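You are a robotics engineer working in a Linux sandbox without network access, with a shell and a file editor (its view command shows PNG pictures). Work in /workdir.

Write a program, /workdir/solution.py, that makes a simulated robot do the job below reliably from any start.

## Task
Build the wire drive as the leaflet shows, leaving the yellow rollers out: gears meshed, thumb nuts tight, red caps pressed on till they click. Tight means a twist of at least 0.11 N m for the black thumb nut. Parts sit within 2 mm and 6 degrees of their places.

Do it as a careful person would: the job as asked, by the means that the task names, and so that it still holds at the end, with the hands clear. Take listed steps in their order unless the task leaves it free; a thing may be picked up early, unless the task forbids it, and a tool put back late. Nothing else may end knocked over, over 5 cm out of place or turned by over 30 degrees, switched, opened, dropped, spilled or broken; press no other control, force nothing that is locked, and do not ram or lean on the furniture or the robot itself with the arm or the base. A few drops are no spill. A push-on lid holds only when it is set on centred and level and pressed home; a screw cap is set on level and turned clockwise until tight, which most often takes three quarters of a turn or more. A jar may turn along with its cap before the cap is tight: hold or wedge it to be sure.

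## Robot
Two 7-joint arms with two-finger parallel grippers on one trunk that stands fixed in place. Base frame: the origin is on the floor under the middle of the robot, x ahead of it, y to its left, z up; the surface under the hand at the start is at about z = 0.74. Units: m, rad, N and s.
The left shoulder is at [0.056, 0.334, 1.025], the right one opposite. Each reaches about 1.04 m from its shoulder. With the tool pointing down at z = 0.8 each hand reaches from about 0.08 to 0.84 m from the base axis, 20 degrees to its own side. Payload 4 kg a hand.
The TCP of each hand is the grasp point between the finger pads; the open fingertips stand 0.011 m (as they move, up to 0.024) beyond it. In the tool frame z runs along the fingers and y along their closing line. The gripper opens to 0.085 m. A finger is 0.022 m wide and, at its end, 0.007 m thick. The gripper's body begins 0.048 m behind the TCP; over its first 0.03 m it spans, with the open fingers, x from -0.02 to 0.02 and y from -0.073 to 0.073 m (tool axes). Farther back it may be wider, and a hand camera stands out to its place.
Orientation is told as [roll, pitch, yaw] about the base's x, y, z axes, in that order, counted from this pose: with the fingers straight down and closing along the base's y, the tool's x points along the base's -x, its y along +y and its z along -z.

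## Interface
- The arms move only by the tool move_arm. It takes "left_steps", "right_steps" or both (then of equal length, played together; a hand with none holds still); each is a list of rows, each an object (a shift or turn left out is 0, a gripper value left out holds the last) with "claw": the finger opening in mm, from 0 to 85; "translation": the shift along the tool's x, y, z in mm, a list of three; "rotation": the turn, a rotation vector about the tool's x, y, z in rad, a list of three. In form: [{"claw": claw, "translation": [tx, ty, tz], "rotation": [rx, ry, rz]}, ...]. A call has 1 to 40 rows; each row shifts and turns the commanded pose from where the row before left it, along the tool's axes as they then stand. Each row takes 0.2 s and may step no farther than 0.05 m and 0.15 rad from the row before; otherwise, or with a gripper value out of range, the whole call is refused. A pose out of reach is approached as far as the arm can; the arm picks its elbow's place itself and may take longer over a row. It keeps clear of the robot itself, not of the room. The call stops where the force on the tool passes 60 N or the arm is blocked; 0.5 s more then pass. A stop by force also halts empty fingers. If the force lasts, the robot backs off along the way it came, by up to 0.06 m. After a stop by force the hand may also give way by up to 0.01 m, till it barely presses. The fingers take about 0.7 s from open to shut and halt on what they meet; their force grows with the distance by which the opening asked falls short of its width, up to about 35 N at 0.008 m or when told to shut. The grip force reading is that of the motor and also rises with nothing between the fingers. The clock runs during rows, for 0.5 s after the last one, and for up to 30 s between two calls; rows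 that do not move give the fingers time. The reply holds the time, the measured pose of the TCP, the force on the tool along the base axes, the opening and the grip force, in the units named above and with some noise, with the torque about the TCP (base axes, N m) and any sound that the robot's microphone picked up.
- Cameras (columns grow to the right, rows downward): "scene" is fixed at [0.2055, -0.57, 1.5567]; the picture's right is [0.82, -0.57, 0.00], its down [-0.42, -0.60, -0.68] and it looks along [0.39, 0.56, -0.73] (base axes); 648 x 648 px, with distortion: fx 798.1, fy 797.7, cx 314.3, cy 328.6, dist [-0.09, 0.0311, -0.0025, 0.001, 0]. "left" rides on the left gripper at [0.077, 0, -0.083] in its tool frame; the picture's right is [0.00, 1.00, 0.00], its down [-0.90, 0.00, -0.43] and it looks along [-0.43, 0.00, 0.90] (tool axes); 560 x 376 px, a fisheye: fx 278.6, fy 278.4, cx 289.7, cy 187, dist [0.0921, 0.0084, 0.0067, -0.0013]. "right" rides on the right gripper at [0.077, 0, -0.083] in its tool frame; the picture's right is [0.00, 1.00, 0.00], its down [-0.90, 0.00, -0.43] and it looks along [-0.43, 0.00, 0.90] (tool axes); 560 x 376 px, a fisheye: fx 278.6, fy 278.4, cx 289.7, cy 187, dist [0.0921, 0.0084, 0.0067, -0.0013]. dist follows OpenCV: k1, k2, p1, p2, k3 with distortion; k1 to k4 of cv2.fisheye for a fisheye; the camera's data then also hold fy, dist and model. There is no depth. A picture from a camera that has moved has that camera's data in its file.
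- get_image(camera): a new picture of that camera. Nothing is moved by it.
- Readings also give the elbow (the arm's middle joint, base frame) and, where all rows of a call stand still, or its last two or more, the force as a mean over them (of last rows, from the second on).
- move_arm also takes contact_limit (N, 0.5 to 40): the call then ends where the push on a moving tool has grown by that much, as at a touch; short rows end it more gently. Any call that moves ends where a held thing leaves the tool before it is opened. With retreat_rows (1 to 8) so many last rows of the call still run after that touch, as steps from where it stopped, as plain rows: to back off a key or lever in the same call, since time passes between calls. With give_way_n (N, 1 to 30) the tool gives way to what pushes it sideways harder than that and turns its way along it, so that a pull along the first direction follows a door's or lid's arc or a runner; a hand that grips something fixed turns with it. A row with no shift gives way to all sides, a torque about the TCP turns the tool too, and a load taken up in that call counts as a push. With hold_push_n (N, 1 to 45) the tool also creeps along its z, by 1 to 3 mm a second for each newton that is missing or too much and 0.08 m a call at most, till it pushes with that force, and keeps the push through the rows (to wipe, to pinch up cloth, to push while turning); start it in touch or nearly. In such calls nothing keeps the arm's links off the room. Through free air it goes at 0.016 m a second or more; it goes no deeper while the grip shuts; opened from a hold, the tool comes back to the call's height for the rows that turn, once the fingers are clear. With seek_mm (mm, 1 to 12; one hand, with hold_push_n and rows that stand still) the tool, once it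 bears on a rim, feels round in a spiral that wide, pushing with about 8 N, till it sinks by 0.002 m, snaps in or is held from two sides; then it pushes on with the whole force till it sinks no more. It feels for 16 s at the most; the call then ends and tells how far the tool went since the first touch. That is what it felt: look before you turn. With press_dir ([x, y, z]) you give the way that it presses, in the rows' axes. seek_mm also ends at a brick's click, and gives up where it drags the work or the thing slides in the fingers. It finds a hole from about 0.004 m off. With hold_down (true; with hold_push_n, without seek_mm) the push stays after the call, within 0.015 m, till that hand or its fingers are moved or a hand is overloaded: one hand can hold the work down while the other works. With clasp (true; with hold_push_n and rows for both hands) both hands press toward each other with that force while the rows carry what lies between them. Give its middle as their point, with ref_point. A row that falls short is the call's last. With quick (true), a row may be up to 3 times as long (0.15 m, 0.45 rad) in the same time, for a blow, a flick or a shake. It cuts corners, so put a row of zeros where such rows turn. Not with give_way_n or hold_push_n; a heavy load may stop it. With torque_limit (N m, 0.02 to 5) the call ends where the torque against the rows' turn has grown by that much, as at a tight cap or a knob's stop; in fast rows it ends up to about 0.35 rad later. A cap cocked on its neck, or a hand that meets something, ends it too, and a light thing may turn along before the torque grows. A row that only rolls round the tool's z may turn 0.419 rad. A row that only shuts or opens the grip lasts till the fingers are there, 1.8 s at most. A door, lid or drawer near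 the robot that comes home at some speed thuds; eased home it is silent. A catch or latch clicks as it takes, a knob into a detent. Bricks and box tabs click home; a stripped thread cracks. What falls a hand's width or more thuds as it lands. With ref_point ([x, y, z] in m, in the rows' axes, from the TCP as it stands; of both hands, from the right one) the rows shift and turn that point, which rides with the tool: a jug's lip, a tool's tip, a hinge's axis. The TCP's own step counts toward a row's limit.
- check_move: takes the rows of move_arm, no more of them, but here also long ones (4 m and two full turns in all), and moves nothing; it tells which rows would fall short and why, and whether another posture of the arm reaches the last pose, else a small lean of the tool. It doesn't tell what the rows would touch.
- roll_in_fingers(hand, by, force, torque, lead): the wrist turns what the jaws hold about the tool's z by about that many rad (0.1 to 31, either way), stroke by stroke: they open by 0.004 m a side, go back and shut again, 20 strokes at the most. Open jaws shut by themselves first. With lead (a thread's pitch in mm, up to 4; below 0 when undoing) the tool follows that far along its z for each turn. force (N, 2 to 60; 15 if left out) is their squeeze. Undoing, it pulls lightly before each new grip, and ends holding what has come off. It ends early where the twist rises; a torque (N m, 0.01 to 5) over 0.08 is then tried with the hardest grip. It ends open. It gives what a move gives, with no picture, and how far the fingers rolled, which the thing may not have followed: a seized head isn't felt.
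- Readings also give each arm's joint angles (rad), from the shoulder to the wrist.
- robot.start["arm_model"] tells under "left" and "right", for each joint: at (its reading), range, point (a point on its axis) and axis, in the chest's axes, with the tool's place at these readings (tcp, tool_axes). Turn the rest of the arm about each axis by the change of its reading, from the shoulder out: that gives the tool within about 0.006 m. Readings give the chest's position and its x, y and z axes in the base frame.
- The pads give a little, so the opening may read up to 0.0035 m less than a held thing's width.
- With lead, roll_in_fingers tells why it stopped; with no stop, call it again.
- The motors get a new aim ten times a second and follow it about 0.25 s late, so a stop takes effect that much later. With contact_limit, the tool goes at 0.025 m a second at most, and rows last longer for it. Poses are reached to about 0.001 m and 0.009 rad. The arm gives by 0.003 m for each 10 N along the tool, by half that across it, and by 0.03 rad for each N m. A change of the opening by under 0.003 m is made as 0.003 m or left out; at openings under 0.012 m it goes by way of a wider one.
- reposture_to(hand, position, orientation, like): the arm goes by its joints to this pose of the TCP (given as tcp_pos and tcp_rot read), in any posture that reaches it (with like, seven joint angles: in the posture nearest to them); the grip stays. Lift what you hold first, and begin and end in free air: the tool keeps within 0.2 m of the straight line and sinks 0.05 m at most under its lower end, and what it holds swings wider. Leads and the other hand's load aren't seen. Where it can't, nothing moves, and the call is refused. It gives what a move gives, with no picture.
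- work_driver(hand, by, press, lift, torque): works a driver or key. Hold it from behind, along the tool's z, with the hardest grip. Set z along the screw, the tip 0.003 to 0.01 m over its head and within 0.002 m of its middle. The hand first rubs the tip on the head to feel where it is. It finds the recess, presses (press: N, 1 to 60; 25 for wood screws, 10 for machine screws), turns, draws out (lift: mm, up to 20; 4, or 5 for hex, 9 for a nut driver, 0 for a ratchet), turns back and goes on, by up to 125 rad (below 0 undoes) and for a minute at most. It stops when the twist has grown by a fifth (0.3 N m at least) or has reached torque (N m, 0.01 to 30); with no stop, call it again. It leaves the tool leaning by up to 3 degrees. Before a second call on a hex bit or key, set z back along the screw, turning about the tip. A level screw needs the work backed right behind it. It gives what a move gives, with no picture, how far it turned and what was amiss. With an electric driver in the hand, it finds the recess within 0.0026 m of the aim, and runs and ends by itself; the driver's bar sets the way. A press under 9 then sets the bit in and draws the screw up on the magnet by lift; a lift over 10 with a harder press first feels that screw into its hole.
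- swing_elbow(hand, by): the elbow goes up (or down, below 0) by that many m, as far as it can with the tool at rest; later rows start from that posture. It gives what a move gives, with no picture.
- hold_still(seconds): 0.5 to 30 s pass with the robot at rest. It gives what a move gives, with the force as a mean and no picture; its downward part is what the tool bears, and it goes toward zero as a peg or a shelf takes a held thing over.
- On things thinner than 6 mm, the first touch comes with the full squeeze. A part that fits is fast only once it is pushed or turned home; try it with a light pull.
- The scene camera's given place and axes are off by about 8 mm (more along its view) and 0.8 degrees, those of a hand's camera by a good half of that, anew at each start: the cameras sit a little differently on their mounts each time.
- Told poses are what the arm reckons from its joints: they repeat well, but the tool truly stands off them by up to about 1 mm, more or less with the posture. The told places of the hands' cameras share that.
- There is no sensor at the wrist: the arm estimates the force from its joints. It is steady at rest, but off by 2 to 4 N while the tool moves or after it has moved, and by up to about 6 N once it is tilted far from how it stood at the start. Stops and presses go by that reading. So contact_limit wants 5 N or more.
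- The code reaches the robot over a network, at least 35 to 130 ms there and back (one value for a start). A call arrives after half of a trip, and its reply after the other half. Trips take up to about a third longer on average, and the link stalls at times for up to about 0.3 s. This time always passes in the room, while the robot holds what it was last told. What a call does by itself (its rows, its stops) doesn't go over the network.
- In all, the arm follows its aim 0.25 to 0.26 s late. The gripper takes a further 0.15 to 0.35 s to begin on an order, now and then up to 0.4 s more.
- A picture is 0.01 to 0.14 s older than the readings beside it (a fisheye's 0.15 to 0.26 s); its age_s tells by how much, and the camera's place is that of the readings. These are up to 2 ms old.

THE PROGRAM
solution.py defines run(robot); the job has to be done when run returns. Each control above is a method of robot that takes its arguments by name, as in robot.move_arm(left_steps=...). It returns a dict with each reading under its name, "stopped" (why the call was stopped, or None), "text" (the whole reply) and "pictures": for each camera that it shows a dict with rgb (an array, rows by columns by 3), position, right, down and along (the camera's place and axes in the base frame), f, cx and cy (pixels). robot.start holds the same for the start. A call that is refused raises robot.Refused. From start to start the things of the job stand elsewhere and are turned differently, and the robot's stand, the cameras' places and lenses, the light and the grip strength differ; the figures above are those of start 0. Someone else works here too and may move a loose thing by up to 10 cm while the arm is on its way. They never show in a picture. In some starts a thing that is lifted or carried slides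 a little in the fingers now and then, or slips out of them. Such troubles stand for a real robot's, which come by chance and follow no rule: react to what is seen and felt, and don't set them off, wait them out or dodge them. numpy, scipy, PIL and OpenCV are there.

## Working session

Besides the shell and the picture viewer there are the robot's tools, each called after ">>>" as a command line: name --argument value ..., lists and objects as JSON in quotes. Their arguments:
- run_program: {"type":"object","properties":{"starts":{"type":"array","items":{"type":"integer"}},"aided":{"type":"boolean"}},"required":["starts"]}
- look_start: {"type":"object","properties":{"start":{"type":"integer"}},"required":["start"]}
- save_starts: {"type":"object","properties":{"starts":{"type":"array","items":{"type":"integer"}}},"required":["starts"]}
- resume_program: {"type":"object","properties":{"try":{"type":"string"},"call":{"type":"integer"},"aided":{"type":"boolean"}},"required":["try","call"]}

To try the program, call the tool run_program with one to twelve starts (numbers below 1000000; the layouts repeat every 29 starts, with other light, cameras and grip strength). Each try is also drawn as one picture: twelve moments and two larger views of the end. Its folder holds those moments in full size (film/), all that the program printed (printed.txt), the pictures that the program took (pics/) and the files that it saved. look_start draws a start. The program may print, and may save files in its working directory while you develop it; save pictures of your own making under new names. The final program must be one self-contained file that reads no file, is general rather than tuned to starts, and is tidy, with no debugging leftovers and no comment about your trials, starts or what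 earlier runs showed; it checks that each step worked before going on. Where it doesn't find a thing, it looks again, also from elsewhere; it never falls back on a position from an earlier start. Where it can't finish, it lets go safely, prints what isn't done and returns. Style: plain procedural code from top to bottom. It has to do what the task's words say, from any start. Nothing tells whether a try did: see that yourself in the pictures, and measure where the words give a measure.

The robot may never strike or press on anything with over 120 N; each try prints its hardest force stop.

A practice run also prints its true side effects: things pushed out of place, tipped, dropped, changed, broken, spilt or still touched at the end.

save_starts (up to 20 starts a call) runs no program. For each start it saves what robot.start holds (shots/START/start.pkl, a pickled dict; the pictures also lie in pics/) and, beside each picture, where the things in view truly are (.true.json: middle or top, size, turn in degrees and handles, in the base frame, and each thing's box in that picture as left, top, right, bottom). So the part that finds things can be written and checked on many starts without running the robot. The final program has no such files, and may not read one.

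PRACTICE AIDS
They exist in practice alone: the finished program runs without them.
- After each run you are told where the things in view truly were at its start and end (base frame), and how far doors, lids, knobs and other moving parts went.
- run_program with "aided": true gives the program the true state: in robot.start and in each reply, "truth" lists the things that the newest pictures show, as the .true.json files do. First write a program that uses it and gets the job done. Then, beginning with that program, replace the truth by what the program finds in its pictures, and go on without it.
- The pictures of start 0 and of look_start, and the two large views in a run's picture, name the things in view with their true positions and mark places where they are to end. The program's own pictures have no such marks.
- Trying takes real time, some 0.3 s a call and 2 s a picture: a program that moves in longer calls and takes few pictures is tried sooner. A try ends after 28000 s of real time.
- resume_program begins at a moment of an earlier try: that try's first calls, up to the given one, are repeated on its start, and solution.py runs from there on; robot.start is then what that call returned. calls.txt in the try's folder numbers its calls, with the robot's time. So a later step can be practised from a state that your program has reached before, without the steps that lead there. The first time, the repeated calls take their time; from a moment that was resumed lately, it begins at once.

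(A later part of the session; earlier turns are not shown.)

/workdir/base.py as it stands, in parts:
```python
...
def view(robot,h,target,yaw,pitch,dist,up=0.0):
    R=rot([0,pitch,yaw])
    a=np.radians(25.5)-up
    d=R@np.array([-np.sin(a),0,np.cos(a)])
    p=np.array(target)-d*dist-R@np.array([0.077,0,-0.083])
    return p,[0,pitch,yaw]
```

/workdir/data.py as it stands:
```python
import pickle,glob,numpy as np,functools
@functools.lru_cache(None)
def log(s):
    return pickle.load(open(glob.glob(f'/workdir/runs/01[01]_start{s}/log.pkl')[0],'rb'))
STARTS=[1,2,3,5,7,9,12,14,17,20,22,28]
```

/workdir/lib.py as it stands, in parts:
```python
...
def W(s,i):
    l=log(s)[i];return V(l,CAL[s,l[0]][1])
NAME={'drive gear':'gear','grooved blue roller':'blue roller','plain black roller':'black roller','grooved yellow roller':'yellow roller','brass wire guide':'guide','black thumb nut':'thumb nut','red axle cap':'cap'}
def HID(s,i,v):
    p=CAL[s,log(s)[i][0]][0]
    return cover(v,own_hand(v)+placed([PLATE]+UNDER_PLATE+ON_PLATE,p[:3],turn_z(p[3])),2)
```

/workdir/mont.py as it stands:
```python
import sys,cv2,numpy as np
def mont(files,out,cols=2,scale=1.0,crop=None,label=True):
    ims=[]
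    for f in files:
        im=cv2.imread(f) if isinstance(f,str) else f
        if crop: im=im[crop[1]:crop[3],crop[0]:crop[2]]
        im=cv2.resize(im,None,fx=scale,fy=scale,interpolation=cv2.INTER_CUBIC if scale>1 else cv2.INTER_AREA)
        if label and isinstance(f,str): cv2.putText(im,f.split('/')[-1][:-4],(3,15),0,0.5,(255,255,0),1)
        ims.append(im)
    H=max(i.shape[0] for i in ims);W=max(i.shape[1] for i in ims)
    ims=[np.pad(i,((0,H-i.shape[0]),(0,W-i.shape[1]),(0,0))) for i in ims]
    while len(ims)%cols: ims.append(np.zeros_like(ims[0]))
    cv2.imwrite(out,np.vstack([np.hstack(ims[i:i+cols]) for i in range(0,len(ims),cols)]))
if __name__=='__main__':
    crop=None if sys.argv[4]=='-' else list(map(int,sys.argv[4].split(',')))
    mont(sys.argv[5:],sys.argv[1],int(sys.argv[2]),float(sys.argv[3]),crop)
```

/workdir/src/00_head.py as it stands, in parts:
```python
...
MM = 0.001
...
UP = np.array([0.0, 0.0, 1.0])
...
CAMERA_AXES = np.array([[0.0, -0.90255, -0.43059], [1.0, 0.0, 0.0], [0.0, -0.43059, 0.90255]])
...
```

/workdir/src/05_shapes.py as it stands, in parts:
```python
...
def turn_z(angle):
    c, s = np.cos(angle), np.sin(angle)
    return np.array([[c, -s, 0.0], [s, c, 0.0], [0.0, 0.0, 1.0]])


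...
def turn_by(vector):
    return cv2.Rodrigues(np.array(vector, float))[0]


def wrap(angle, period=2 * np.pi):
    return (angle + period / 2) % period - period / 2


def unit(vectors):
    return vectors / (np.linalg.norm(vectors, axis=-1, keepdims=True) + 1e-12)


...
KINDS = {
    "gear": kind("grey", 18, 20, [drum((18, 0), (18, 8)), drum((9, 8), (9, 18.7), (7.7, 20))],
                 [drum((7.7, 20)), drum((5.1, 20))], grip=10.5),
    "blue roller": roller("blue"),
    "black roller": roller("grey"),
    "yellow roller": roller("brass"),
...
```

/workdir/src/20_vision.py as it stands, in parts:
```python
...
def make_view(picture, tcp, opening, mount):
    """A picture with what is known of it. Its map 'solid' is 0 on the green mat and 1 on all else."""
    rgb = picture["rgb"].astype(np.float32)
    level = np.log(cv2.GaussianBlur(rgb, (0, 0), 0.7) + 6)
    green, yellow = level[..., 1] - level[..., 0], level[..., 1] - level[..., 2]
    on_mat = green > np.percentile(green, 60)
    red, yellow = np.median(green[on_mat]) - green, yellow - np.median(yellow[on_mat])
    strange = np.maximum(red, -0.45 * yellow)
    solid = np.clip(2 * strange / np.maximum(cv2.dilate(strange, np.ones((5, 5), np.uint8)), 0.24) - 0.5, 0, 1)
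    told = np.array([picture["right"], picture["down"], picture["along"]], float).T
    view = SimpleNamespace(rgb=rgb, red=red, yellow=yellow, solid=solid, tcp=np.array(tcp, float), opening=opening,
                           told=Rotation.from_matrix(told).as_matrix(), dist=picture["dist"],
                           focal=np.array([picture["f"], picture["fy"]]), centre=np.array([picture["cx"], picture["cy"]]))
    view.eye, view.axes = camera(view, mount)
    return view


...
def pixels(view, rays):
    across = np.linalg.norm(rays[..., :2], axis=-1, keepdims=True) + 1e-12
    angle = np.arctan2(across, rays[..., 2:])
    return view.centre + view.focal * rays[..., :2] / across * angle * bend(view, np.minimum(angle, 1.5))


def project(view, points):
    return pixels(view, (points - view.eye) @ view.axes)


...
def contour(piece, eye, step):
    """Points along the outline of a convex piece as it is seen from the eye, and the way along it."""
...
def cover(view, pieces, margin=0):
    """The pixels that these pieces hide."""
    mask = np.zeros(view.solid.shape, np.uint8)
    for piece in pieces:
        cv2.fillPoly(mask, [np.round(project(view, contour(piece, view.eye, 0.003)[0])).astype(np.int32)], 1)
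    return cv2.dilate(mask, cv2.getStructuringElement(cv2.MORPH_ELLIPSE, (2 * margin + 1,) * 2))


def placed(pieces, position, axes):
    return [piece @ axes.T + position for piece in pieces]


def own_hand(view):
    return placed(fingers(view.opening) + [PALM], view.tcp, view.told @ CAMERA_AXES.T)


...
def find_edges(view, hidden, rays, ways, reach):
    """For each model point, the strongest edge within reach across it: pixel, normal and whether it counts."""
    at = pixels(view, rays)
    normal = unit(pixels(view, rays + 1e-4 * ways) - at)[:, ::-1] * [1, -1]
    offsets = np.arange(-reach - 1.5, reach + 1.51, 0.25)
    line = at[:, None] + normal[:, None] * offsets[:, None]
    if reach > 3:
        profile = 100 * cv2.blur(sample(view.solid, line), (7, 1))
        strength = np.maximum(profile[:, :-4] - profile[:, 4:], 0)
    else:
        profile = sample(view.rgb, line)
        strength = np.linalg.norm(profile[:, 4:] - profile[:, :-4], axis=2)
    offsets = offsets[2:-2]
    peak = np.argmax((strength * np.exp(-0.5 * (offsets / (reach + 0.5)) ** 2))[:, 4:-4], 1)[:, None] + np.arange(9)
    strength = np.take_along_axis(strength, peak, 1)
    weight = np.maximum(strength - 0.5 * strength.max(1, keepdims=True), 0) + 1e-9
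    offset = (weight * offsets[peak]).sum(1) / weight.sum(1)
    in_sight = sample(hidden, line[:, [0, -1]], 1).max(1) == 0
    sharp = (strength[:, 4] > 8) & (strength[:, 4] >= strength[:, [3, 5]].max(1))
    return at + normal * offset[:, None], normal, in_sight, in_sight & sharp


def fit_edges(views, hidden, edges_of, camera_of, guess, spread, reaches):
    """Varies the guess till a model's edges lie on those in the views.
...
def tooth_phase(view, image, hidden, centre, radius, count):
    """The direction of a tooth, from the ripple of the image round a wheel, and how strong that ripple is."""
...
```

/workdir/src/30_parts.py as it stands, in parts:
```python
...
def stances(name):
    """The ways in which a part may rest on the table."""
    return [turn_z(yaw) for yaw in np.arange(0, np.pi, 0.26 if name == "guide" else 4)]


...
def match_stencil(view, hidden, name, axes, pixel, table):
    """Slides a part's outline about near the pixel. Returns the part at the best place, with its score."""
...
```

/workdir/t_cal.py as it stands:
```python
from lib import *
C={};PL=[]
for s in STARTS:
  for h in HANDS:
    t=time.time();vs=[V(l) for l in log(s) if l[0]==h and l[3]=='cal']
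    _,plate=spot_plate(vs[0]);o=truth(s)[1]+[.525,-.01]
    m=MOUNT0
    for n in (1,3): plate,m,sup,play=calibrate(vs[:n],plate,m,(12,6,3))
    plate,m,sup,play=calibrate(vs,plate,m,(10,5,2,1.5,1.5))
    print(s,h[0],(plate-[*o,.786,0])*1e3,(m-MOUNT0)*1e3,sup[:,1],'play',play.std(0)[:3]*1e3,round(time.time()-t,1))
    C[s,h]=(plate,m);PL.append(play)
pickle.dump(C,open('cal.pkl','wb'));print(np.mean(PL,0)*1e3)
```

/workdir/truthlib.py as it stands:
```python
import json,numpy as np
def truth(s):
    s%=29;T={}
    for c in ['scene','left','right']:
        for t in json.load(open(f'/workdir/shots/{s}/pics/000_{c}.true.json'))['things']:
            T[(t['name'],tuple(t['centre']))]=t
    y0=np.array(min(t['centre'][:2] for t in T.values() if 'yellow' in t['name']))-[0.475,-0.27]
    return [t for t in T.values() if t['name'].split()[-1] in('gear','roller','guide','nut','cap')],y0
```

```bash
cd /workdir && cat >> src/30_parts.py <<'E'


def gear_teeth(eye):
    """The top edges of a gear's flanks, but for those behind its hub. One tooth points along x."""
    rise = np.array([0.2, 0.5, 0.8])
    flank = 15.64 + 4.08 * rise + 0.5j * (2.74 - 1.83 * rise + 3.2 * rise * (1 - rise))
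    slope = 4.08 + 0.5j * (3.2 * (1 - 2 * rise) - 1.83)
    turns = np.exp(2j * np.pi * np.arange(18) / 18)[:, None]
    at = (turns * np.r_[flank, flank.conj(), 19.72]).ravel()
    way = (turns * np.r_[-slope, slope.conj(), 1j]).ravel()
    points = MM * np.stack([at.real, at.imag, np.full(len(at), -2.0)], 1)
    at_hub_top = points + (eye - points) * 0.012 / (eye[2] + 0.002)
    in_sight = np.linalg.norm(at_hub_top[:, :2], axis=1) > 0.0095
    return points[in_sight], unit(np.stack([way.real, way.imag, 0 * way.real], 1))[in_sight]


def part_edges(name, eye):
    shape = KINDS[name]
    pieces = shape.body + shape.rims * int(eye[2] > shape.height)
    edges = [contour(piece, eye, 0.0012) for piece in pieces]
    if name == "gear" and eye[2] > shape.height:
        edges[0] = gear_teeth(eye)
    return [np.vstack(column) for column in zip(*edges)]


def refine(view, hidden, part, shifts, turns, reaches=(3, 2, 1.5, 1.5)):
    """Fits a part's edges to the view; it may shift and turn along these vectors. Adds the share that fits."""
    def pose_of(values):
        return part.position + values[:len(shifts)] @ shifts, turn_by(values[len(shifts):] @ turns) @ part.axes

    def camera_of(values, _):
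        position, axes = pose_of(values)
        return (view.eye - position) @ axes, axes.T @ view.axes

    count = len(shifts) + len(turns)
    values, support = fit_edges([view], [hidden], lambda eye: part_edges(part.name, eye), camera_of,
                                np.zeros(count), np.ones(count), reaches)
    position, axes = pose_of(values)
    return SimpleNamespace(**dict(vars(part), position=position, axes=axes, fit=support[0, 1]))


def pin_down(view, hidden, part):
    """The exact place and turn of a part that rests on the table."""
    shifts, turns = np.diag([0.002, 0.002, 0.0])[:2], [0.1 * UP]
    for _ in range(2):
        if part.name == "gear":
            phase, _ = tooth_phase(view, view.solid, hidden, part.position - 0.005 * UP, 0.0178, 18)
            part = SimpleNamespace(**dict(vars(part), axes=turn_z(phase)))
        part = refine(view, hidden, part, shifts, turns, (3, 2, 1.5))
    return part
E
cat > t_ref.py <<'E'
from lib import *
import collections
R=collections.defaultdict(list);F=collections.defaultdict(list);ims=[];t0=time.time();E=collections.defaultdict(list);Y=collections.defaultdict(list)
for s in STARTS:
    O=collections.defaultdict(list)
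    for i,l in enumerate(log(s)):
        if l[3] not in('cal','look','above'): continue
        v=W(s,i);H=HID(s,i,v);tb=CAL[s,l[0]][0][2]-.046
        for t in l[4]['truth']:
            if t['name'] not in NAME or 'yellow' in t['name']: continue
            n=NAME[t['name']];c=np.array(t['centre']);ray=c-v.eye;d=np.linalg.norm(ray)
            if d>.25 or -ray[2]<.7*d: continue
            if i>=18 and np.linalg.norm(c-l[4]['thing']['centre'])>.002: continue
            m=cover(v,placed(KINDS[n].body,c,np.eye(3)))>0
            if m.sum()<50 or (H[m]>0).any() or m[[0,-1]].any() or m[:,[0,-1]].any(): continue
            p0=max((match_stencil(v,H,n,a,project(v,c),tb) for a in stances(n)),key=lambda p:p.score);p=pin_down(v,H,p0)
            F[n].append(p.fit);O[l[0],n,tuple(t['centre'])].append((p,l[3],i,p0))
            if n in('gear','black roller'):
                o='gear' if n!='gear' else 'black roller'
                F[n+' as other'].append(pin_down(v,H,match_stencil(v,H,o,np.eye(3),project(v,c),tb)).fit)
            if n in('gear','guide'): Y[n].append(wrap(np.degrees(np.arctan2(p.axes[1,0],p.axes[0,0])-CAL[s,l[0]][0][3])-t['yaw'],20 if n=='gear' else 180))
            if l[3]=='above' and sum(k==n for k,_ in ims)<6:
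                u=project(v,c).astype(int);im=cv2.resize(v.rgb[u[1]-45:u[1]+45,u[0]-45:u[0]+45,::-1].astype(np.uint8),None,fx=2.8,fy=2.8,interpolation=cv2.INTER_CUBIC)
                X=part_edges(n,(v.eye-p.position)@p.axes)[0]@p.axes.T+p.position
                for q in (project(v,X)-u+45.5)*2.8-.5: im[int(round(q[1])),int(round(q[0]))]=(255,255,0)
                ims.append((n,im))
    for (h,n,c),o in O.items():
        if len(o)<3: continue
        P=np.array([p.position[:2] for p,*_ in o]);med=np.median(P,0)
        for (p,tag,i,p0) in o:
            R[n].append(np.linalg.norm(p.position[:2]-med)*1e3)
            w=unit((p.position-W(s,i).eye)[:2]);E[n].append([(p.position[:2]-med)@w*1e3,np.cross(np.r_[w,0],np.r_[p.position[:2]-med,0])[2]*1e3,(p0.position[:2]-med)@w*1e3])
for k in R: print(k,len(R[k]),np.percentile(R[k],[50,90,99,100]),'along/across/stencil',np.mean(E[k],0),np.std(E[k],0))
for k in F: print(k,'fit',np.percentile(F[k],[0,1,10,50,90,99,100]))
for k in Y: print(k,'yaw',np.percentile(Y[k],[0,1,10,50,90,99,100]))
mont([im for _,im in sorted(ims,key=lambda a:a[0])],'v/a.png',6)
E
python3 t_ref.py
```

```text
gear 40 [0.33 0.88 1.29 1.3 ] along/across/stencil [-0.04  0.03  0.62] [0.34 0.41 0.71]
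cap 32 [0.32 0.69 1.02 1.12] along/across/stencil [ 0.12 -0.    0.51] [0.25 0.34 0.39]
black roller 33 [0.45 0.92 1.06 1.09] along/across/stencil [ 0.07 -0.09  0.6 ] [0.37 0.45 0.99]
blue roller 6 [0.22 0.41 0.49 0.5 ] along/across/stencil [-0.11  0.02  0.79] [0.22 0.13 0.34]
thumb nut 3 [0.63 1.3  1.44 1.46] along/across/stencil [-0.51  0.47 -0.38] [0.17 0.64 0.3 ]
gear fit [0.38 0.44 0.56 0.64 0.71 0.75 0.8 ]
gear as other fit [0.19 0.21 0.25 0.34 0.39 0.42 0.44]
cap fit [0.38 0.4  0.55 0.69 0.78 0.84 0.86]
blue roller fit [0.45 0.47 0.55 0.67 0.74 0.78 0.78]
black roller fit [0.27 0.38 0.5  0.56 0.66 0.75 0.75]
black roller as other fit [0.17 0.19 0.24 0.31 0.38 0.42 0.44]
guide fit [0.14 0.17 0.64 0.76 0.89 0.95 0.95]
thumb nut fit [0.37 0.39 0.44 0.56 0.64 0.69 0.7 ]
gear yaw [-9.78 -8.7  -0.3   0.03  0.45  4.52  9.78]
guide yaw [-72.84 -59.17  -0.73   0.3    1.53   1.77   1.78]
```

View /workdir/v/a.png

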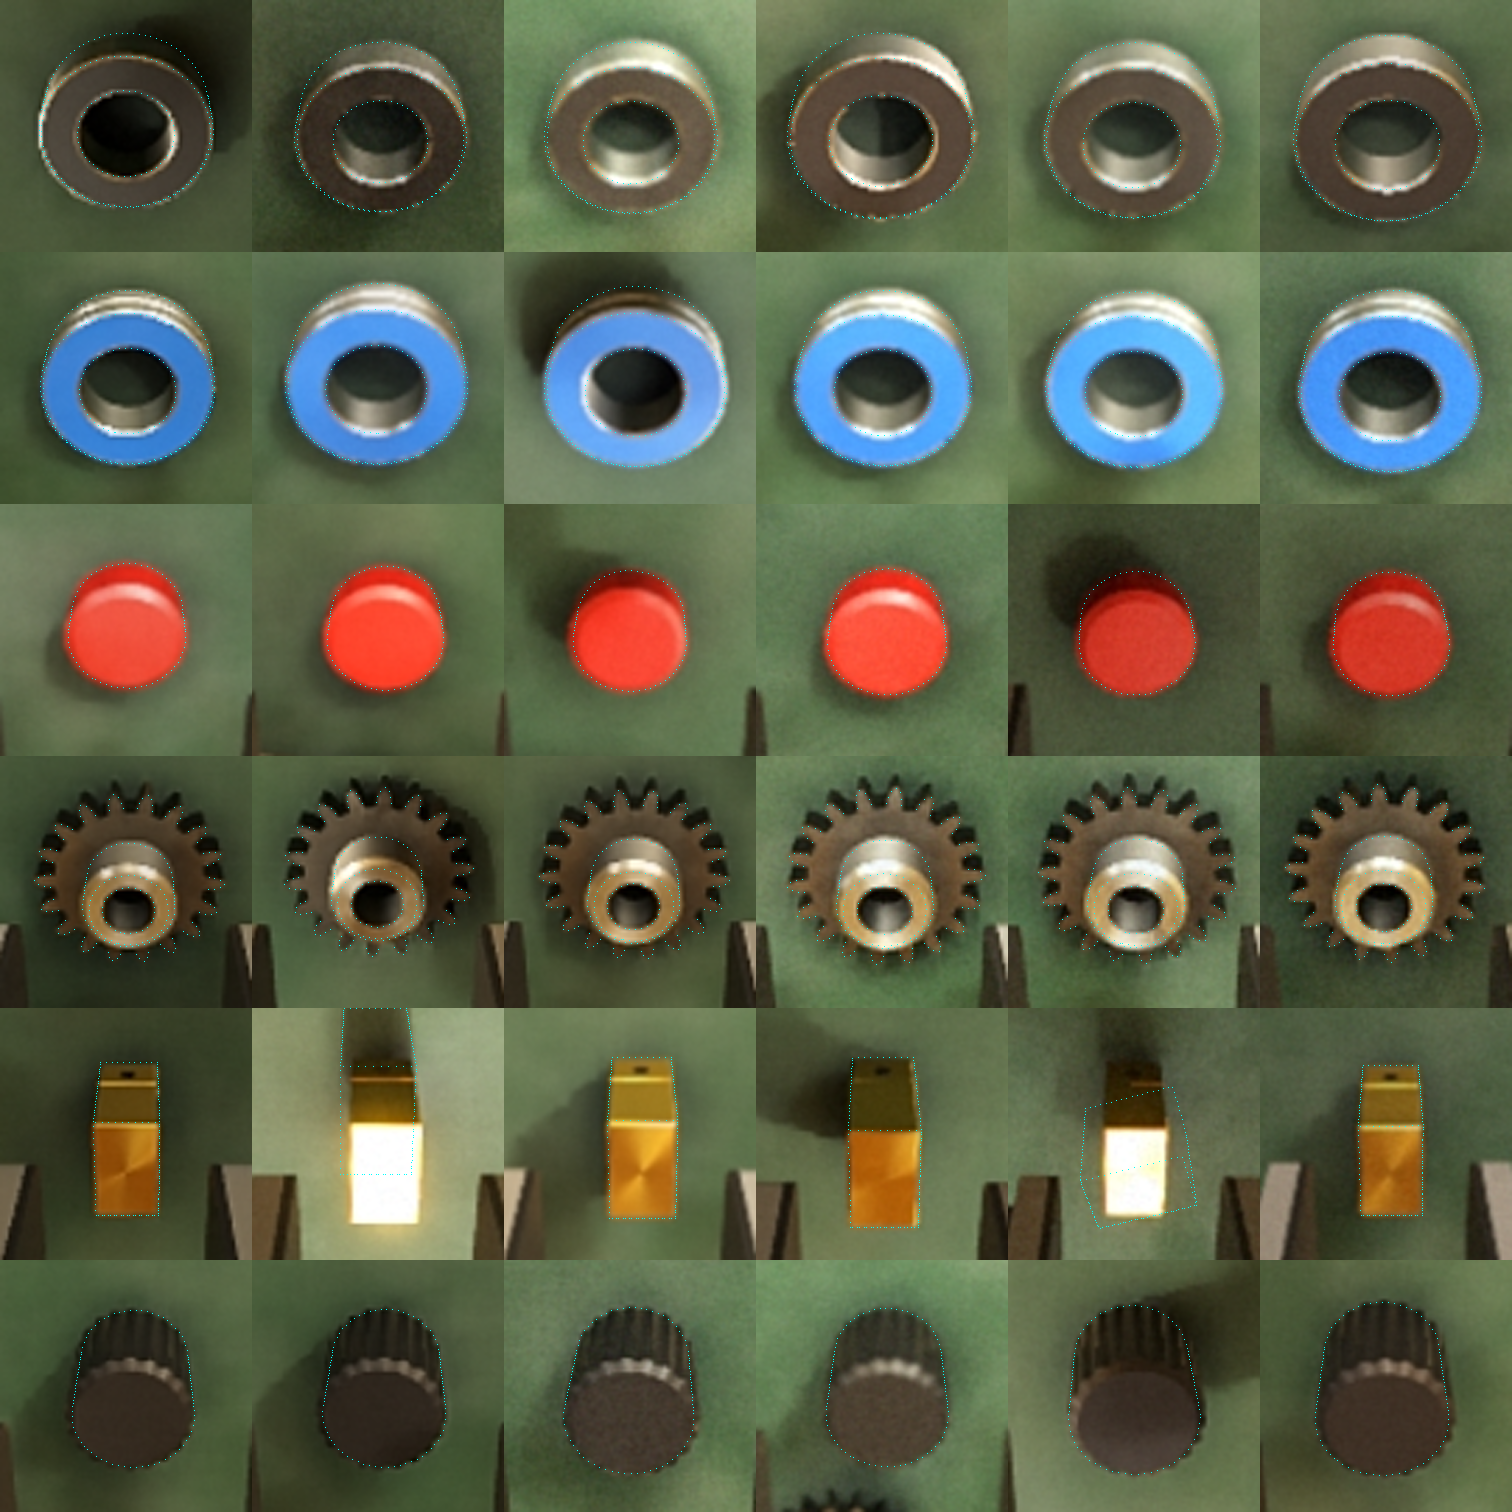

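```bash
cd /workdir && python3 - <<'E'
s=open('src/20_vision.py').read()
s=s.replace("""    strange = np.maximum(red, -0.45 * yellow)
""","""    strange = np.max([red, -0.45 * yellow, 0.3 * yellow, (rgb[..., 1] - 230) / 80], 0)
""")
s=s.replace("""    offsets = offsets[2:-2]
    peak = np.argmax((strength * np.exp(-0.5 * (offsets / (reach + 0.5)) ** 2))[:, 4:-4], 1)[:, None] + np.arange(9)
    strength = np.take_along_axis(strength, peak, 1)
""","""    offsets = offsets[2:-2]
    crests = strength[:, 4:-4] * (strength[:, 4:-4] >= np.maximum(strength[:, 3:-5], strength[:, 5:-3]))
    peak = np.argmax(crests * np.exp(-0.5 * (offsets[4:-4] / (reach + 0.5)) ** 2), 1)[:, None] + np.arange(9)
    strength = np.take_along_axis(strength, peak, 1)
""")
s=s.replace("""    sharp = (strength[:, 4] > 8) & (strength[:, 4] >= strength[:, [3, 5]].max(1))
    return at + normal * offset[:, None], normal, in_sight, in_sight & sharp
""","""    return at + normal * offset[:, None], normal, in_sight, in_sight & (crests.max(1) > 6)
""")
open('src/20_vision.py','w').write(s)
s=open('src/30_parts.py').read()
a=s.index('def pin_down')
s=s[:a]+'''def pin_down(view, hidden, part):
    """The exact place and turn of a part that rests on the table."""
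    twists = {"gear": np.radians([0, 5, 10, 15]), "guide": np.radians([0, -12, 12])}.get(part.name, [0.0])
    fits = [refine(view, hidden, SimpleNamespace(**dict(vars(part), axes=turn_z(twist) @ part.axes)),
                   0.002 * np.eye(3)[:2], [0.1 * UP]) for twist in twists]
    return max(fits, key=lambda fitted: fitted.fit)
'''
open('src/30_parts.py','w').write(s)
E
python3 t_cal.py | tail -12 | cut -c1-150; python3 t_ref.py
cat > t_hand.py <<'E'
from lib import *
for s in STARTS:
    L=log(s)
    for i,l in enumerate(L):
        if l[3]!='shut' or L[i+2][3]!='carry': continue
        t=l[4]['thing'];n=NAME[t['name']];tb=CAL[s,l[0]][0][2]-.046
        v=W(s,i-1);H=HID(s,i-1,v);c=np.array(t['centre'])
        p=pin_down(v,H,max((match_stencil(v,H,n,a,project(v,c),tb) for a in stances(n)),key=lambda p:p.score))
        v=W(s,i);T=v.told@CAMERA_AXES.T;H=cover(v,own_hand(v)[2:]);
        a=(p.position-v.tcp)@T
        p.position=p.position-a[1]*T[:,1]
        q=refine(v,H,p,.001*np.eye(3)[:2],[.03*UP]);b=(q.position-v.tcp)@T;Q=T.T@q.axes
        out=[]
        for j in(i,i+1,i+2):
            v=W(s,j);T=v.told@CAMERA_AXES.T;H=cover(v,own_hand(v)[2:])
            r=refine(v,H,SimpleNamespace(name=n,position=v.tcp+T@b,axes=T@Q),np.array([.002,.0005,.002])[:,None]*T.T,np.array([.05,.03])[:,None]*T.T[1:])
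            d=((r.position-v.tcp)@T-b)*1e3;w=Rotation.from_matrix(T.T@r.axes@Q.T).as_rotvec()*57
            out.append('%5.1f %4.1f %4.1f/%4.1f %.2f'%(d[0],d[2],w[1],w[2],r.fit))
        print(s,n[:7].ljust(7),'%5.1f %4.1f|%4.1f %4.1f %.2f|'%(a[0]*1e3,a[1]*1e3,(b-a)[0]*1e3,b[1]*1e3,q.fit),'|'.join(out))
E
python3 t_hand.py | sort -k2,2 -s
```

```text
20 r [-0.9   0.71  0.84 -0.59] [-0.84 -5.47 -0.41 -0.45  4.81 10.96] [0.87 0.77 0.89 0.9  0.82 0.82 0.86] play [0.13 0.03 0.2 ] 0.4
22 l [-0.2   0.74 -0.65 -1.05] [ 0.69 -3.77 -6.62  0.2   5.17 -1.1 ] [0.82 0.81 0.83 0.87 0.88 0.89 0.89] play [0.12 0.12 0.14] 0.5
22 r [ 0.15 -0.22 -0.6   0.33] [ 3.71  0.86 -4.8   5.2  -6.61  3.6 ] [0.78 0.74 0.89 0.72 0.86 0.75 0.9 ] play [0.08 0.06 0.08] 0.4
28 l [-0.44  0.66 -0.13 -3.47] [ 3.    4.04 -2.75 -2.17  6.2   4.63] [0.9  0.79 0.89 0.87 0.83 0.79 0.83] play [0.04 0.09 0.18] 0.5
28 r [-0.   -0.08  0.18 -1.29] [-1.53  0.38  2.05 -6.3   3.39  2.41] [0.87 0.79 0.91 0.97 0.9  0.83 0.89] play [0.07 0.07 0.12] 0.4
[[-0.07  0.   -0.02  0.29  0.01 -0.01]
 [ 0.08 -0.02 -0.04  0.1  -0.09  0.09]
 [ 0.04 -0.01  0.1  -0.09  0.02 -0.02]
 [ 0.03  0.03 -0.13 -0.06  0.01 -0.07]
 [ 0.03  0.05  0.12 -0.08 -0.01 -0.06]
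 [-0.08  0.02 -0.05 -0.01 -0.09  0.02]
 [-0.03 -0.08  0.02 -0.16  0.15  0.05]]
gear 40 [0.31 0.69 0.88 0.91] along/across/stencil [-0.07  0.05  0.6 ] [0.18 0.36 0.69]
cap 32 [0.36 0.68 1.05 1.19] along/across/stencil [0.09 0.01 0.42] [0.25 0.35 0.4 ]
black roller 33 [0.43 1.02 2.93 3.62] along/across/stencil [ 0.2  -0.07  0.65] [0.73 0.44 1.01]
blue roller 6 [0.22 0.39 0.51 0.53] along/across/stencil [-0.09 -0.01  0.64] [0.23 0.12 0.41]
thumb nut 3 [0.73 1.18 1.29 1.3 ] along/across/stencil [-0.53  0.43 -0.23] [0.13 0.59 0.59]
gear fit [0.65 0.67 0.71 0.78 0.84 0.86 0.9 ]
gear as other fit [0.33 0.33 0.37 0.48 0.54 0.57 0.58]
cap fit [0.64 0.66 0.82 0.9  0.96 0.99 0.99]
blue roller fit [0.62 0.63 0.74 0.83 0.93 0.95 0.96]
black roller fit [0.31 0.35 0.63 0.69 0.8  0.84 0.84]
black roller as other fit [0.31 0.32 0.37 0.45 0.53 0.56 0.58]
guide fit [0.16 0.19 0.79 0.9  0.99 0.99 0.99]
thumb nut fit [0.49 0.5  0.58 0.69 0.76 0.81 0.82]
gear yaw [-0.54 -0.43 -0.23  0.04  0.39  0.58  0.75]
guide yaw [-60.04 -48.78  -0.36   0.38   2.02  72.61  88.84]
1 black r   0.6 -0.6|-0.1 -0.2 0.59|  -0.7  1.1  0.2/ 0.0 0.68| -0.3  0.3 -2.0/ 0.1 0.60| -0.1 -0.2 -0.4/ 0.0 0.66
1 black r   0.3 -0.5|-0.3  0.1 0.68|   0.7 -0.9  0.7/-0.0 0.71|  0.2 -0.1  0.6/ 0.0 0.70|  0.3 -0.2  0.7/ 0.0 0.73
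2 black r  -0.9 -0.8|-0.1  0.3 0.59|   1.1 -1.5  0.6/ 0.0 0.66|  0.2  0.3  1.5/ 0.0 0.73|  0.1  0.4  1.4/ 0.0 0.67
3 black r   0.3 -0.7|-0.3 -0.3 0.82|   0.0 -0.0  0.6/ 0.1 0.79| -0.1  0.2  0.5/ 0.0 0.83| -0.1  0.2  0.6/-0.0 0.82
5 black r  -0.7 -1.3| 0.1 -0.0 0.61|   0.5 -0.6  0.9/ 0.0 0.62|  0.1  0.2  1.2/-0.1 0.73|  0.1  0.2  1.3/-0.0 0.73
9 black r  -0.6 -0.0| 0.5 -0.3 0.75|  -0.2  0.2 -0.2/ 0.1 0.74| -0.2  0.4  0.2/ 0.0 0.70| -0.3  0.6  0.1/ 0.1 0.73
9 black r  -0.9 -0.7| 0.3  0.1 0.65|   0.2 -0.1  0.8/ 0.1 0.64| -0.1  0.5  0.9/-0.0 0.67| -0.2  0.6  0.8/ 0.0 0.70
14 black r  -0.9 -0.7| 0.5 -0.2 0.67|  -0.4  0.7  0.4/ 0.0 0.73| -0.4  0.7  0.6/-0.1 0.67| -0.5  0.7  0.5/ 0.0 0.70
14 black r  -1.2  1.1| 0.4  0.4 0.76|  -0.0  0.1  0.4/ 0.1 0.76| -0.1  0.3  0.5/-0.0 0.75| -0.1  0.2  0.6/-0.0 0.77
20 black r   0.1  0.5|-0.4 -0.5 0.69|  -0.1  0.2  0.3/-0.0 0.68|  0.0  0.0  0.6/-0.1 0.73|  0.0 -0.0  0.6/ 0.0 0.70
20 black r   0.0  0.1|-0.2 -0.4 0.62|  -0.2  0.4  0.2/-0.1 0.62|  0.1  0.1  0.7/-0.0 0.80|  0.0  0.1  0.6/-0.1 0.82
22 black r   0.6  0.6| 0.2 -0.1 0.71|   0.3 -0.3  0.9/-0.0 0.67| -0.2  0.2  0.5/ 0.0 0.80| -0.2  0.3  0.5/ 0.1 0.76
22 black r  -0.4 -0.2| 0.2  0.3 0.65|   0.2 -0.0  0.9/ 0.1 0.67| -0.2  0.8  1.1/-0.0 0.71| -0.2  0.7  1.2/-0.0 0.69
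28 black r   0.5  0.0|-0.1 -0.1 0.74|  -0.1  0.2  0.4/ 0.0 0.73| -0.2  0.5  0.7/ 0.0 0.78| -0.1  0.4  0.8/ 0.1 0.78
1 blue ro  -0.1  0.2| 0.3 -0.2 0.73|  -0.3  0.5 -1.3/-0.0 0.72| -0.4  0.7 -1.2/-0.1 0.73| -0.5  1.0 -2.9/-0.0 0.79
3 blue ro   1.1 -1.0| 0.1  0.1 0.77|  -0.2  0.3 -0.2/ 0.0 0.78| -0.2  0.1  0.3/ 0.0 0.71| -0.2  0.1  0.3/-0.0 0.70
3 blue ro  -0.3  0.6|-0.3 -0.1 0.71|   0.4 -0.4  0.5/-0.1 0.70|  0.1 -0.3  0.2/-0.1 0.82|  0.1 -0.2  0.1/-0.1 0.80
5 blue ro   0.1 -0.1| 0.1 -0.0 0.75|   0.4 -0.5 -0.2/ 0.0 0.77|  0.2 -0.3 -0.5/ 0.0 0.74|  0.2 -0.3 -0.4/ 0.0 0.72
5 blue ro  -0.7 -0.5| 0.0 -0.1 0.76|  -0.0  0.1 -0.9/ 0.1 0.70| -0.1  0.4 -0.3/-0.0 0.76| -0.3  0.6 -0.7/-0.0 0.78
7 blue ro  -0.5 -0.1| 0.1 -0.0 0.79|   0.1 -0.2  0.3/ 0.0 0.80| -0.4  0.6 -0.6/-0.0 0.74| -0.6  0.8 -0.5/ 0.0 0.77
9 blue ro  -0.5 -0.7|-0.0 -0.2 0.81|  -0.2  0.2 -0.5/-0.0 0.83| -0.4  0.5 -0.5/-0.0 0.81| -0.6  0.8 -0.8/-0.0 0.80
14 blue ro  -0.2  1.6| 0.1  0.5 0.78|  -0.3  0.4 -0.5/-0.0 0.81| -0.3  0.4 -0.3/ 0.0 0.76| -0.2  0.3 -0.3/-0.0 0.75
20 blue ro  -0.3 -0.4|-0.2 -0.4 0.75|  -0.1  0.2 -0.8/-0.0 0.75| -0.0  0.1 -0.7/ 0.0 0.81|  0.0  0.0 -0.7/-0.1 0.80
20 blue ro   1.0  0.2|-0.1 -0.0 0.78|  -0.3  0.3  0.0/-0.0 0.80| -0.4  0.5  0.1/-0.0 0.79| -0.4  0.5  0.1/-0.0 0.78
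22 blue ro  -0.3  0.1| 0.2 -0.1 0.67|  -0.2  0.2 -0.4/ 0.0 0.66|  0.0 -0.0  0.0/ 0.0 0.75| -0.2  0.2 -0.1/-0.0 0.80
28 blue ro   0.1 -1.0|-0.3  0.3 0.77|  -0.4  0.6 -0.6/ 0.1 0.80| -0.5  0.7 -0.4/ 0.0 0.79| -0.4  0.6 -0.3/-0.0 0.81
3 cap       0.7 -0.2|-0.2  0.2 0.82|   0.1 -0.1 -1.4/-0.0 0.82| -0.1  0.4 -0.7/-0.1 0.79| -0.1  0.4 -0.6/-0.1 0.79
5 cap       0.9  1.0|-0.2  0.5 0.77|   0.1 -0.1 -0.4/ 0.0 0.78| -0.6  0.7  0.4/ 0.1 0.81| -1.0  1.5  0.4/ 0.0 0.67
5 cap      -0.5 -0.4| 0.1 -0.1 0.78|  -0.2  0.3 -1.5/-0.1 0.79| -0.4  0.9 -0.4/-0.0 0.78| -0.4  0.9 -0.5/-0.0 0.81
7 cap      -0.8 -0.5| 0.1  0.4 0.69|   0.7 -0.9 -0.6/-0.1 0.72|  0.8 -1.1 -0.5/-0.1 0.68|  0.4 -0.2 -0.4/-0.1 0.59
9 cap      -0.3 -0.8| 0.0  0.3 0.67|   0.3 -0.3 -0.8/-0.0 0.62|  0.5 -0.7 -0.0/-0.0 0.74|  0.4 -0.6 -0.2/-0.0 0.67
9 cap      -0.0  0.2|-0.4  0.3 0.73|  -0.1  0.2 -1.5/-0.1 0.76|  0.0 -0.0 -0.9/-0.0 0.77| -0.0  0.1 -1.4/-0.1 0.76
17 cap      -0.8 -0.6|-0.3 -0.0 0.82|   0.1 -0.1 -0.9/ 0.0 0.79|  0.2 -0.1 -0.9/ 0.0 0.81|  0.1 -0.1 -0.8/ 0.1 0.76
20 cap       0.4  0.3|-0.4  0.4 0.78|   0.8 -1.1  0.2/-0.0 0.82|  0.8 -0.9 -0.7/-0.0 0.79|  0.9 -1.1 -0.2/-0.0 0.77
22 cap      -0.3 -2.1| 0.0 -0.1 0.79|  -0.2  0.3 -0.3/ 0.0 0.78| -0.6  0.9  0.2/ 0.0 0.82| -0.7  1.1 -0.4/ 0.0 0.81
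1 gear      0.2 -0.6| 0.1 -0.3 0.53|   1.3 -1.8 -0.4/-0.1 0.61|  1.2 -2.0 -1.6/-0.1 0.59|  1.5 -2.2 -0.9/-0.2 0.62
1 gear      1.1 -0.5|-0.2 -0.2 0.57|   0.6 -0.9 -0.0/ 0.1 0.64|  1.1 -1.9 -0.9/ 0.2 0.61|  1.1 -2.0 -2.0/ 0.2 0.58
1 gear      0.3  0.2|-0.1 -0.2 0.52|   1.2 -1.7  0.5/-0.1 0.56|  1.1 -1.4  0.6/-0.2 0.54|  1.3 -1.6  0.7/-0.1 0.55
2 gear     -0.7 -0.1| 0.4  0.0 0.54|   1.3 -1.7  0.4/ 0.0 0.57|  1.3 -2.0 -0.9/-0.1 0.60|  1.5 -2.2 -0.3/ 0.1 0.60
2 gear     -0.1  0.8| 0.4 -0.0 0.52|   1.2 -1.9 -0.9/-0.1 0.61|  2.0 -2.6  0.1/-0.2 0.64|  1.6 -2.2 -0.1/ 0.3 0.64
2 gear      0.5 -0.3|-0.1 -0.1 0.52|   0.6 -1.2 -1.6/ 0.0 0.56|  1.1 -1.8 -0.9/ 0.2 0.60|  0.5 -0.7 -0.3/-0.1 0.56
2 gear     -0.4  0.0| 0.4  0.1 0.53|   1.2 -1.7 -0.1/-0.8 0.58|  1.6 -1.8  0.6/-0.4 0.58|  1.4 -1.8 -0.2/-0.7 0.59
3 gear     -0.1 -0.5| 0.2 -0.3 0.47|   0.6 -1.2 -1.7/ 0.1 0.54|  1.0 -1.4 -0.2/-0.1 0.55|  0.9 -1.6 -2.0/ 0.4 0.59
3 gear      0.4 -1.0| 0.3 -0.3 0.48|   1.3 -2.0 -0.3/-0.3 0.57|  1.7 -2.3 -0.7/-0.2 0.61|  1.5 -2.1 -0.3/-0.1 0.61
5 gear      0.1  1.3| 0.2  0.0 0.47|   1.2 -1.9  0.1/ 0.2 0.58|  1.3 -2.0 -0.2/-0.0 0.59|  1.0 -1.6 -0.2/ 0.1 0.57
5 gear      1.5  1.4|-0.0  0.1 0.47|   1.1 -1.5  0.4/ 0.1 0.52|  1.8 -2.5 -0.2/-0.4 0.58|  1.6 -2.2  0.3/-0.0 0.56
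5 gear      0.2  1.0| 0.2 -0.1 0.51|   1.1 -1.6 -0.0/ 0.3 0.58|  1.4 -1.8  0.4/ 0.3 0.58|  1.1 -1.4  0.4/ 0.1 0.59
5 gear     -0.1  0.8| 0.4 -0.0 0.50|   0.5 -1.4 -2.5/-0.0 0.55|  0.7 -1.1 -0.2/-0.1 0.54|  0.9 -1.3 -0.5/-0.3 0.54
7 gear      0.1 -0.1|-0.2 -0.0 0.53|   0.9 -1.3 -0.3/-0.4 0.52|  1.0 -1.6 -2.4/-0.4 0.58|  1.0 -1.5 -0.7/-0.4 0.55
7 gear     -0.3 -0.5| 0.1 -0.0 0.48|   0.9 -1.5 -1.9/-0.1 0.60|  1.1 -1.9 -2.5/-0.0 0.59|  1.3 -2.0 -1.7/-0.3 0.61
7 gear     -0.7 -0.1| 0.4 -0.1 0.45|   0.9 -1.7 -1.8/-0.3 0.42|  0.5 -1.0 -1.1/-0.4 0.47|  0.9 -1.6 -1.5/-1.0 0.52
9 gear      0.4 -0.5| 0.3 -0.1 0.57|   0.7 -1.0 -0.1/ 0.0 0.58|  1.2 -1.7 -1.0/-0.2 0.59|  1.2 -1.8 -0.6/-0.2 0.60
9 gear      0.1 -1.1| 0.2 -0.3 0.51|   1.0 -1.4 -1.3/-0.1 0.59|  1.2 -1.5 -0.6/-0.3 0.63|  1.1 -1.4 -0.5/-0.1 0.56
9 gear      0.0 -0.9| 0.0 -0.2 0.57|   0.6 -1.0 -0.7/ 0.0 0.60|  0.5 -0.9 -0.8/ 0.2 0.59|  0.7 -1.2 -1.1/ 0.1 0.57
12 gear     -0.7  0.2| 0.2  0.4 0.50|   1.4 -2.2 -1.2/ 0.5 0.54|  0.9 -1.2 -0.8/ 0.4 0.56|  0.7 -1.2 -1.1/ 0.3 0.57
12 gear      0.9  1.0| 0.2  0.5 0.56|   0.7 -1.2 -0.6/ 0.0 0.60|  0.6 -0.9  0.1/ 0.5 0.64|  0.5 -0.6  0.2/ 0.2 0.63
14 gear      0.4 -0.4|-0.1 -0.4 0.48|   0.8 -1.4 -1.6/-0.0 0.57|  1.5 -2.3 -1.2/-0.1 0.60|  1.6 -2.2 -0.3/-0.2 0.60
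14 gear     -0.9 -0.1|-0.4  0.5 0.46|   1.4 -2.2 -1.5/-0.1 0.55|  1.3 -1.8 -0.2/ 0.3 0.48|  1.7 -2.3 -1.0/ 0.5 0.52
17 gear      0.3  0.0| 0.1 -0.1 0.48|   0.6 -1.1 -1.3/-0.1 0.50|  1.2 -2.0 -2.4/-0.3 0.54|  1.0 -1.7 -1.9/-0.4 0.52
17 gear      1.1 -0.3|-0.2 -0.2 0.48|   0.9 -1.5 -1.1/-0.1 0.55|  1.0 -1.4 -0.2/-0.3 0.54|  0.7 -1.0 -0.4/-0.1 0.55
17 gear     -0.9 -0.2| 0.1 -0.1 0.51|   0.7 -1.0 -0.9/-0.2 0.58|  0.8 -1.3 -1.8/-0.2 0.59|  0.9 -1.2 -0.8/ 0.0 0.60
20 gear     -1.0  0.1| 0.4 -0.4 0.51|   0.3 -0.8 -2.1/ 0.2 0.56|  0.5 -1.1 -2.2/ 0.1 0.55|  0.3 -0.9 -2.6/ 0.3 0.57
20 gear     -0.6 -0.7| 0.3 -0.3 0.51|   1.3 -1.8 -0.5/ 0.3 0.62|  1.6 -2.2 -0.8/ 0.5 0.60|  1.7 -2.3 -0.8/ 0.6 0.61
22 gear      0.3 -0.8|-0.1 -0.1 0.64|   0.8 -0.9  0.8/ 0.1 0.65|  0.8 -1.3 -1.2/-0.4 0.63|  0.9 -1.5 -1.5/-0.1 0.64
22 gear      0.4 -0.4| 0.1 -0.0 0.54|   1.4 -1.9 -0.6/ 0.1 0.66|  1.4 -1.9 -0.5/-0.0 0.65|  1.5 -2.0 -0.3/-0.0 0.68
22 gear      0.2  0.8| 0.3 -0.1 0.57|   1.2 -1.8 -1.0/-0.1 0.65|  1.3 -1.8 -0.6/ 0.2 0.60|  1.1 -1.7 -1.7/-0.0 0.60
28 gear      0.6 -0.4| 0.2 -0.2 0.51|   1.5 -2.1 -0.5/ 0.5 0.58|  1.6 -2.1  0.1/ 0.2 0.58|  1.8 -2.5 -0.2/ 0.3 0.60
28 gear      0.0 -0.6|-0.0  0.3 0.53|  -0.1 -0.3 -1.9/ 0.1 0.54|  0.3 -0.5 -0.7/-0.1 0.56|  0.2 -0.7 -1.7/ 0.0 0.53
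1 guide    -0.8 -1.0|-0.4 -0.4 0.61|  -2.3  3.5  1.7/-0.4 0.95| -2.3  3.7  2.0/-0.7 0.89| -2.5  4.0  2.0/-0.7 0.92
3 guide   -10.7  0.6|-1.3  0.1 0.50|  -0.9  1.1 -0.1/ 0.2 0.53| -1.1  2.0 -1.7/ 1.6 0.56| -0.9  1.4 -0.5/ 1.6 0.57
5 guide     1.0  2.7|-0.4 -0.1 0.60|  -1.5  2.0 -0.5/-0.2 0.74| -1.0  1.3 -0.5/-0.4 0.72| -1.0  1.3 -0.6/-0.5 0.79
7 guide     0.5 -0.2|-0.2 -0.2 0.53|  -2.1  3.1  0.5/ 0.2 0.94| -1.7  2.6  0.1/ 0.1 0.96| -1.5  4.5  0.7/ 0.4 0.97
9 guide    -5.7 -0.1| 0.1 -0.8 0.43|   1.4 -1.9  1.2/-0.2 0.59|  1.4 -0.3  1.5/ 0.9 0.59|  1.2 -1.0  2.5/ 1.1 0.59
12 guide    -1.0  0.3| 0.3  0.6 0.69|  -1.9  2.4 -0.5/ 0.4 0.84| -2.1  2.7 -0.4/-0.1 0.86| -2.0  2.6 -0.5/ 0.2 0.88
14 guide    -0.2 -0.1|-0.1 -0.2 0.71|  -2.7  2.7 -2.6/ 1.0 0.91| -1.5  1.8 -1.1/ 0.4 0.94| -1.5  1.9 -1.1/ 0.4 0.94
17 guide     0.6  0.3|-0.5 -0.4 0.59|  -1.2  1.5 -0.3/ 2.1 0.79| -1.0  1.2 -0.4/-0.3 0.76| -1.1  1.3 -0.4/-0.6 0.78
20 guide     0.6 -1.3| 0.2 -0.0 0.51|  -1.4  1.5 -0.8/-0.5 0.60| -1.9  2.2 -0.8/ 1.1 0.84| -2.4  2.9 -0.6/-0.4 0.73
22 guide    -0.6 -0.1|-0.0  0.3 0.78|  -1.2  1.3 -0.7/ 0.5 0.77| -1.8  2.2 -0.0/ 1.2 0.86| -1.8  2.3 -0.3/ 1.3 0.86
1 thumb n  -0.2  0.6| 0.3 -0.3 0.73|   1.0 -1.4 -1.6/-0.1 0.58|  0.6 -1.1  0.3/ 0.0 0.70|  0.6 -1.0  0.2/ 0.0 0.71
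1 thumb n   0.1  1.6|-0.0  0.1 0.59|   0.9 -1.3 -0.0/ 0.0 0.67|  0.8 -1.4  0.7/-0.0 0.69|  1.0 -1.6  0.7/-0.0 0.71
2 thumb n   0.3 -0.7| 0.1 -0.2 0.62|   1.3 -1.8 -1.5/ 0.0 0.71|  0.8 -1.2  0.0/-0.0 0.67|  0.1 -0.2  1.4/ 0.0 0.67
2 thumb n   0.5  0.6|-0.0  0.2 0.52|   0.9 -1.4  0.4/ 0.1 0.62|  0.8 -0.8 -0.5/ 0.1 0.68|  0.8 -0.9 -0.4/ 0.1 0.67
3 thumb n   0.1 -0.5| 0.1 -0.3 0.74|   0.0 -0.1  1.1/-0.1 0.75|  0.3 -0.3  0.3/-0.1 0.67|  0.6  1.3 -0.4/-0.0 0.71
7 thumb n   0.4 -1.0| 0.3  0.1 0.59|   0.5 -0.6  1.1/ 0.1 0.67|  0.6 -0.7  0.4/ 0.1 0.70|  0.6 -0.7  0.4/ 0.1 0.70
7 thumb n   0.5 -0.9| 0.1 -0.4 0.51|   0.7 -1.1  0.8/-0.1 0.55|  1.0 -1.3 -0.4/ 0.1 0.67|  1.1 -1.4 -0.6/ 0.1 0.65
9 thumb n  -0.4 -0.4|-0.1 -0.3 0.62|   1.0 -1.7  0.4/-0.1 0.77|  0.8 -1.3  0.1/-0.1 0.75|  0.7 -1.3  0.2/-0.1 0.80
12 thumb n   0.6  0.1| 0.3  0.5 0.43|   0.8 -1.5  1.2/ 0.1 0.60|  0.1 -0.3  0.9/-0.0 0.73|  0.3 -0.6  0.5/ 0.1 0.80
12 thumb n  -0.6  0.6| 0.2  0.2 0.46|   0.6 -0.9 -0.8/ 0.1 0.46|  0.2 -0.7  1.0/-0.0 0.65|  0.4 -1.0  0.2/ 0.1 0.66
14 thumb n  -0.3 -1.0| 0.4 -0.6 0.55|   0.0 -0.0 -0.3/-0.0 0.58|  0.6 -0.9 -0.3/-0.0 0.76|  0.5 -0.8 -0.4/ 0.0 0.80
17 thumb n   0.7 -0.7| 0.6  0.1 0.48|   0.6 -1.1  2.4/ 0.1 0.66|  0.9 -1.3  0.6/ 0.1 0.67|  0.8 -1.1  1.1/ 0.0 0.66
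20 thumb n  -0.4 -0.9| 0.1 -0.4 0.50|   1.2 -1.4 -1.6/ 0.1 0.51|  1.0 -1.2 -1.2/-0.1 0.61|  0.7 -1.0 -0.4/-0.1 0.68
20 thumb n  -1.1  0.2| 0.1 -0.3 0.60|   0.2 -0.4 -0.0/ 0.0 0.58|  0.1 -0.6  0.3/ 0.1 0.70|  0.3 -0.7  0.1/ 0.1 0.74
22 thumb n   0.9  0.5| 0.1  0.0 0.65|   1.0 -1.2 -0.9/ 0.1 0.62|  0.9 -1.3 -0.8/ 0.1 0.60|  0.9 -1.3 -0.2/-0.2 0.65
28 thumb n   0.1  1.0|-0.1  0.4 0.59|   1.8 -2.4 -2.5/-0.0 0.75|  1.2 -1.9 -0.6/-0.2 0.79|  1.1 -1.8 -0.2/-0.2 0.75
28 thumb n   0.6  0.2| 0.4  0.4 0.71|   1.5 -2.2 -2.1/-0.1 0.77|  1.7 -2.6 -1.5/-0.1 0.76|  1.7 -2.6 -1.5/-0.1 0.76
```

```bash
cd /workdir && cat > t_dim.py <<'E'
from lib import *
import collections
R=collections.defaultdict(list)
for s in STARTS:
    for i,l in enumerate(log(s)):
        if l[3]!='above' or log(s)[min(i+1,len(log(s))-1)][3]!='shut': continue
        t=l[4]['thing'];n=NAME[t['name']];tb=CAL[s,l[0]][0][2]-.046;v=W(s,i);H=HID(s,i,v);c=np.array(t['centre'])
        p=pin_down(v,H,max((match_stencil(v,H,n,a,project(v,c),tb) for a in stances(n)),key=lambda p:p.score))
        if p.fit<.5: continue
        eye=(v.eye-p.position)@p.axes;ax=p.axes.T@v.axes
        G=[contour(q,eye,.0012) for q in KINDS[n].body+KINDS[n].rims]
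        if n=='gear': X,T=gear_teeth(eye);tip=np.hypot(X[:,0],X[:,1])>.0197;G[0]=(X[~tip],T[~tip]);G.append((X[tip],T[tip]))
        for g,(X,T) in enumerate(G):
            tg,nm,_,ok=find_edges(v,H,(X-eye)@ax,T@ax,2.5);at=pixels(v,(X-eye)@ax);r=((tg-at)*nm).sum(1)*np.linalg.norm(eye)/278*1e3
            sec=np.where(nm[:,1]<-.7,0,np.where(nm[:,1]>.7,2,1))
            for k in range(3): R[n,g,k]+=list(r[ok&(sec==k)])
for n,g in sorted({k[:2] for k in R}):
    print(n,g,' near/side/far',*[np.percentile(R[n,g,k] or [0],[25,50,75]) for k in range(3)])
E
python3 t_dim.py
```

```text
black roller 0  near/side/far [0.01 0.17 0.29] [-0.63 -0.15  0.14] [-0.45 -0.15  0.09]
black roller 1  near/side/far [-0.23 -0.13  0.01] [-0.17  0.06  0.45] [-0.3   0.03  0.27]
black roller 2  near/side/far [-0.08  0.09  0.27] [-0.32 -0.07  0.37] [0.44 0.57 0.7 ]
blue roller 0  near/side/far [-1.13 -0.77  0.07] [-0.4  -0.19 -0.03] [-0.13 -0.04  0.03]
blue roller 1  near/side/far [-0.18  0.04  0.98] [0.18 0.31 0.52] [0.06 0.14 0.21]
blue roller 2  near/side/far [0.16 0.26 0.32] [-0.2  -0.01  0.18] [-0.68 -0.53 -0.07]
cap 0  near/side/far [-0.02  0.06  0.14] [0.09 0.25 0.45] [-0.02  0.11  0.25]
gear 0  near/side/far [-0.08 -0.    0.08] [-0.08  0.01  0.1 ] [-0.08 -0.01  0.06]
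gear 1  near/side/far [0.37 0.47 0.54] [-0.2   0.26  0.5 ] [0.21 0.32 0.43]
gear 2  near/side/far [0.38 0.49 0.6 ] [0.59 0.75 0.97] [0.71 0.8  0.89]
gear 3  near/side/far [-0.21 -0.13 -0.04] [-0.17 -0.09 -0.02] [-0.14 -0.06  0.01]
gear 4  near/side/far [-0.01  0.13  0.24] [-0.01  0.14  0.3 ] [-0.04  0.1   0.24]
guide 0  near/side/far [-0.41 -0.28 -0.17] [-0.36 -0.18 -0.03] [-0.23 -0.14 -0.04]
guide 1  near/side/far [-0.11 -0.03  0.06] [-0.25 -0.1   0.02] [-0.19 -0.13 -0.03]
thumb nut 0  near/side/far [-0.12  0.1   0.32] [-0.11  0.15  0.69] [-0.04  0.22  0.44]
```

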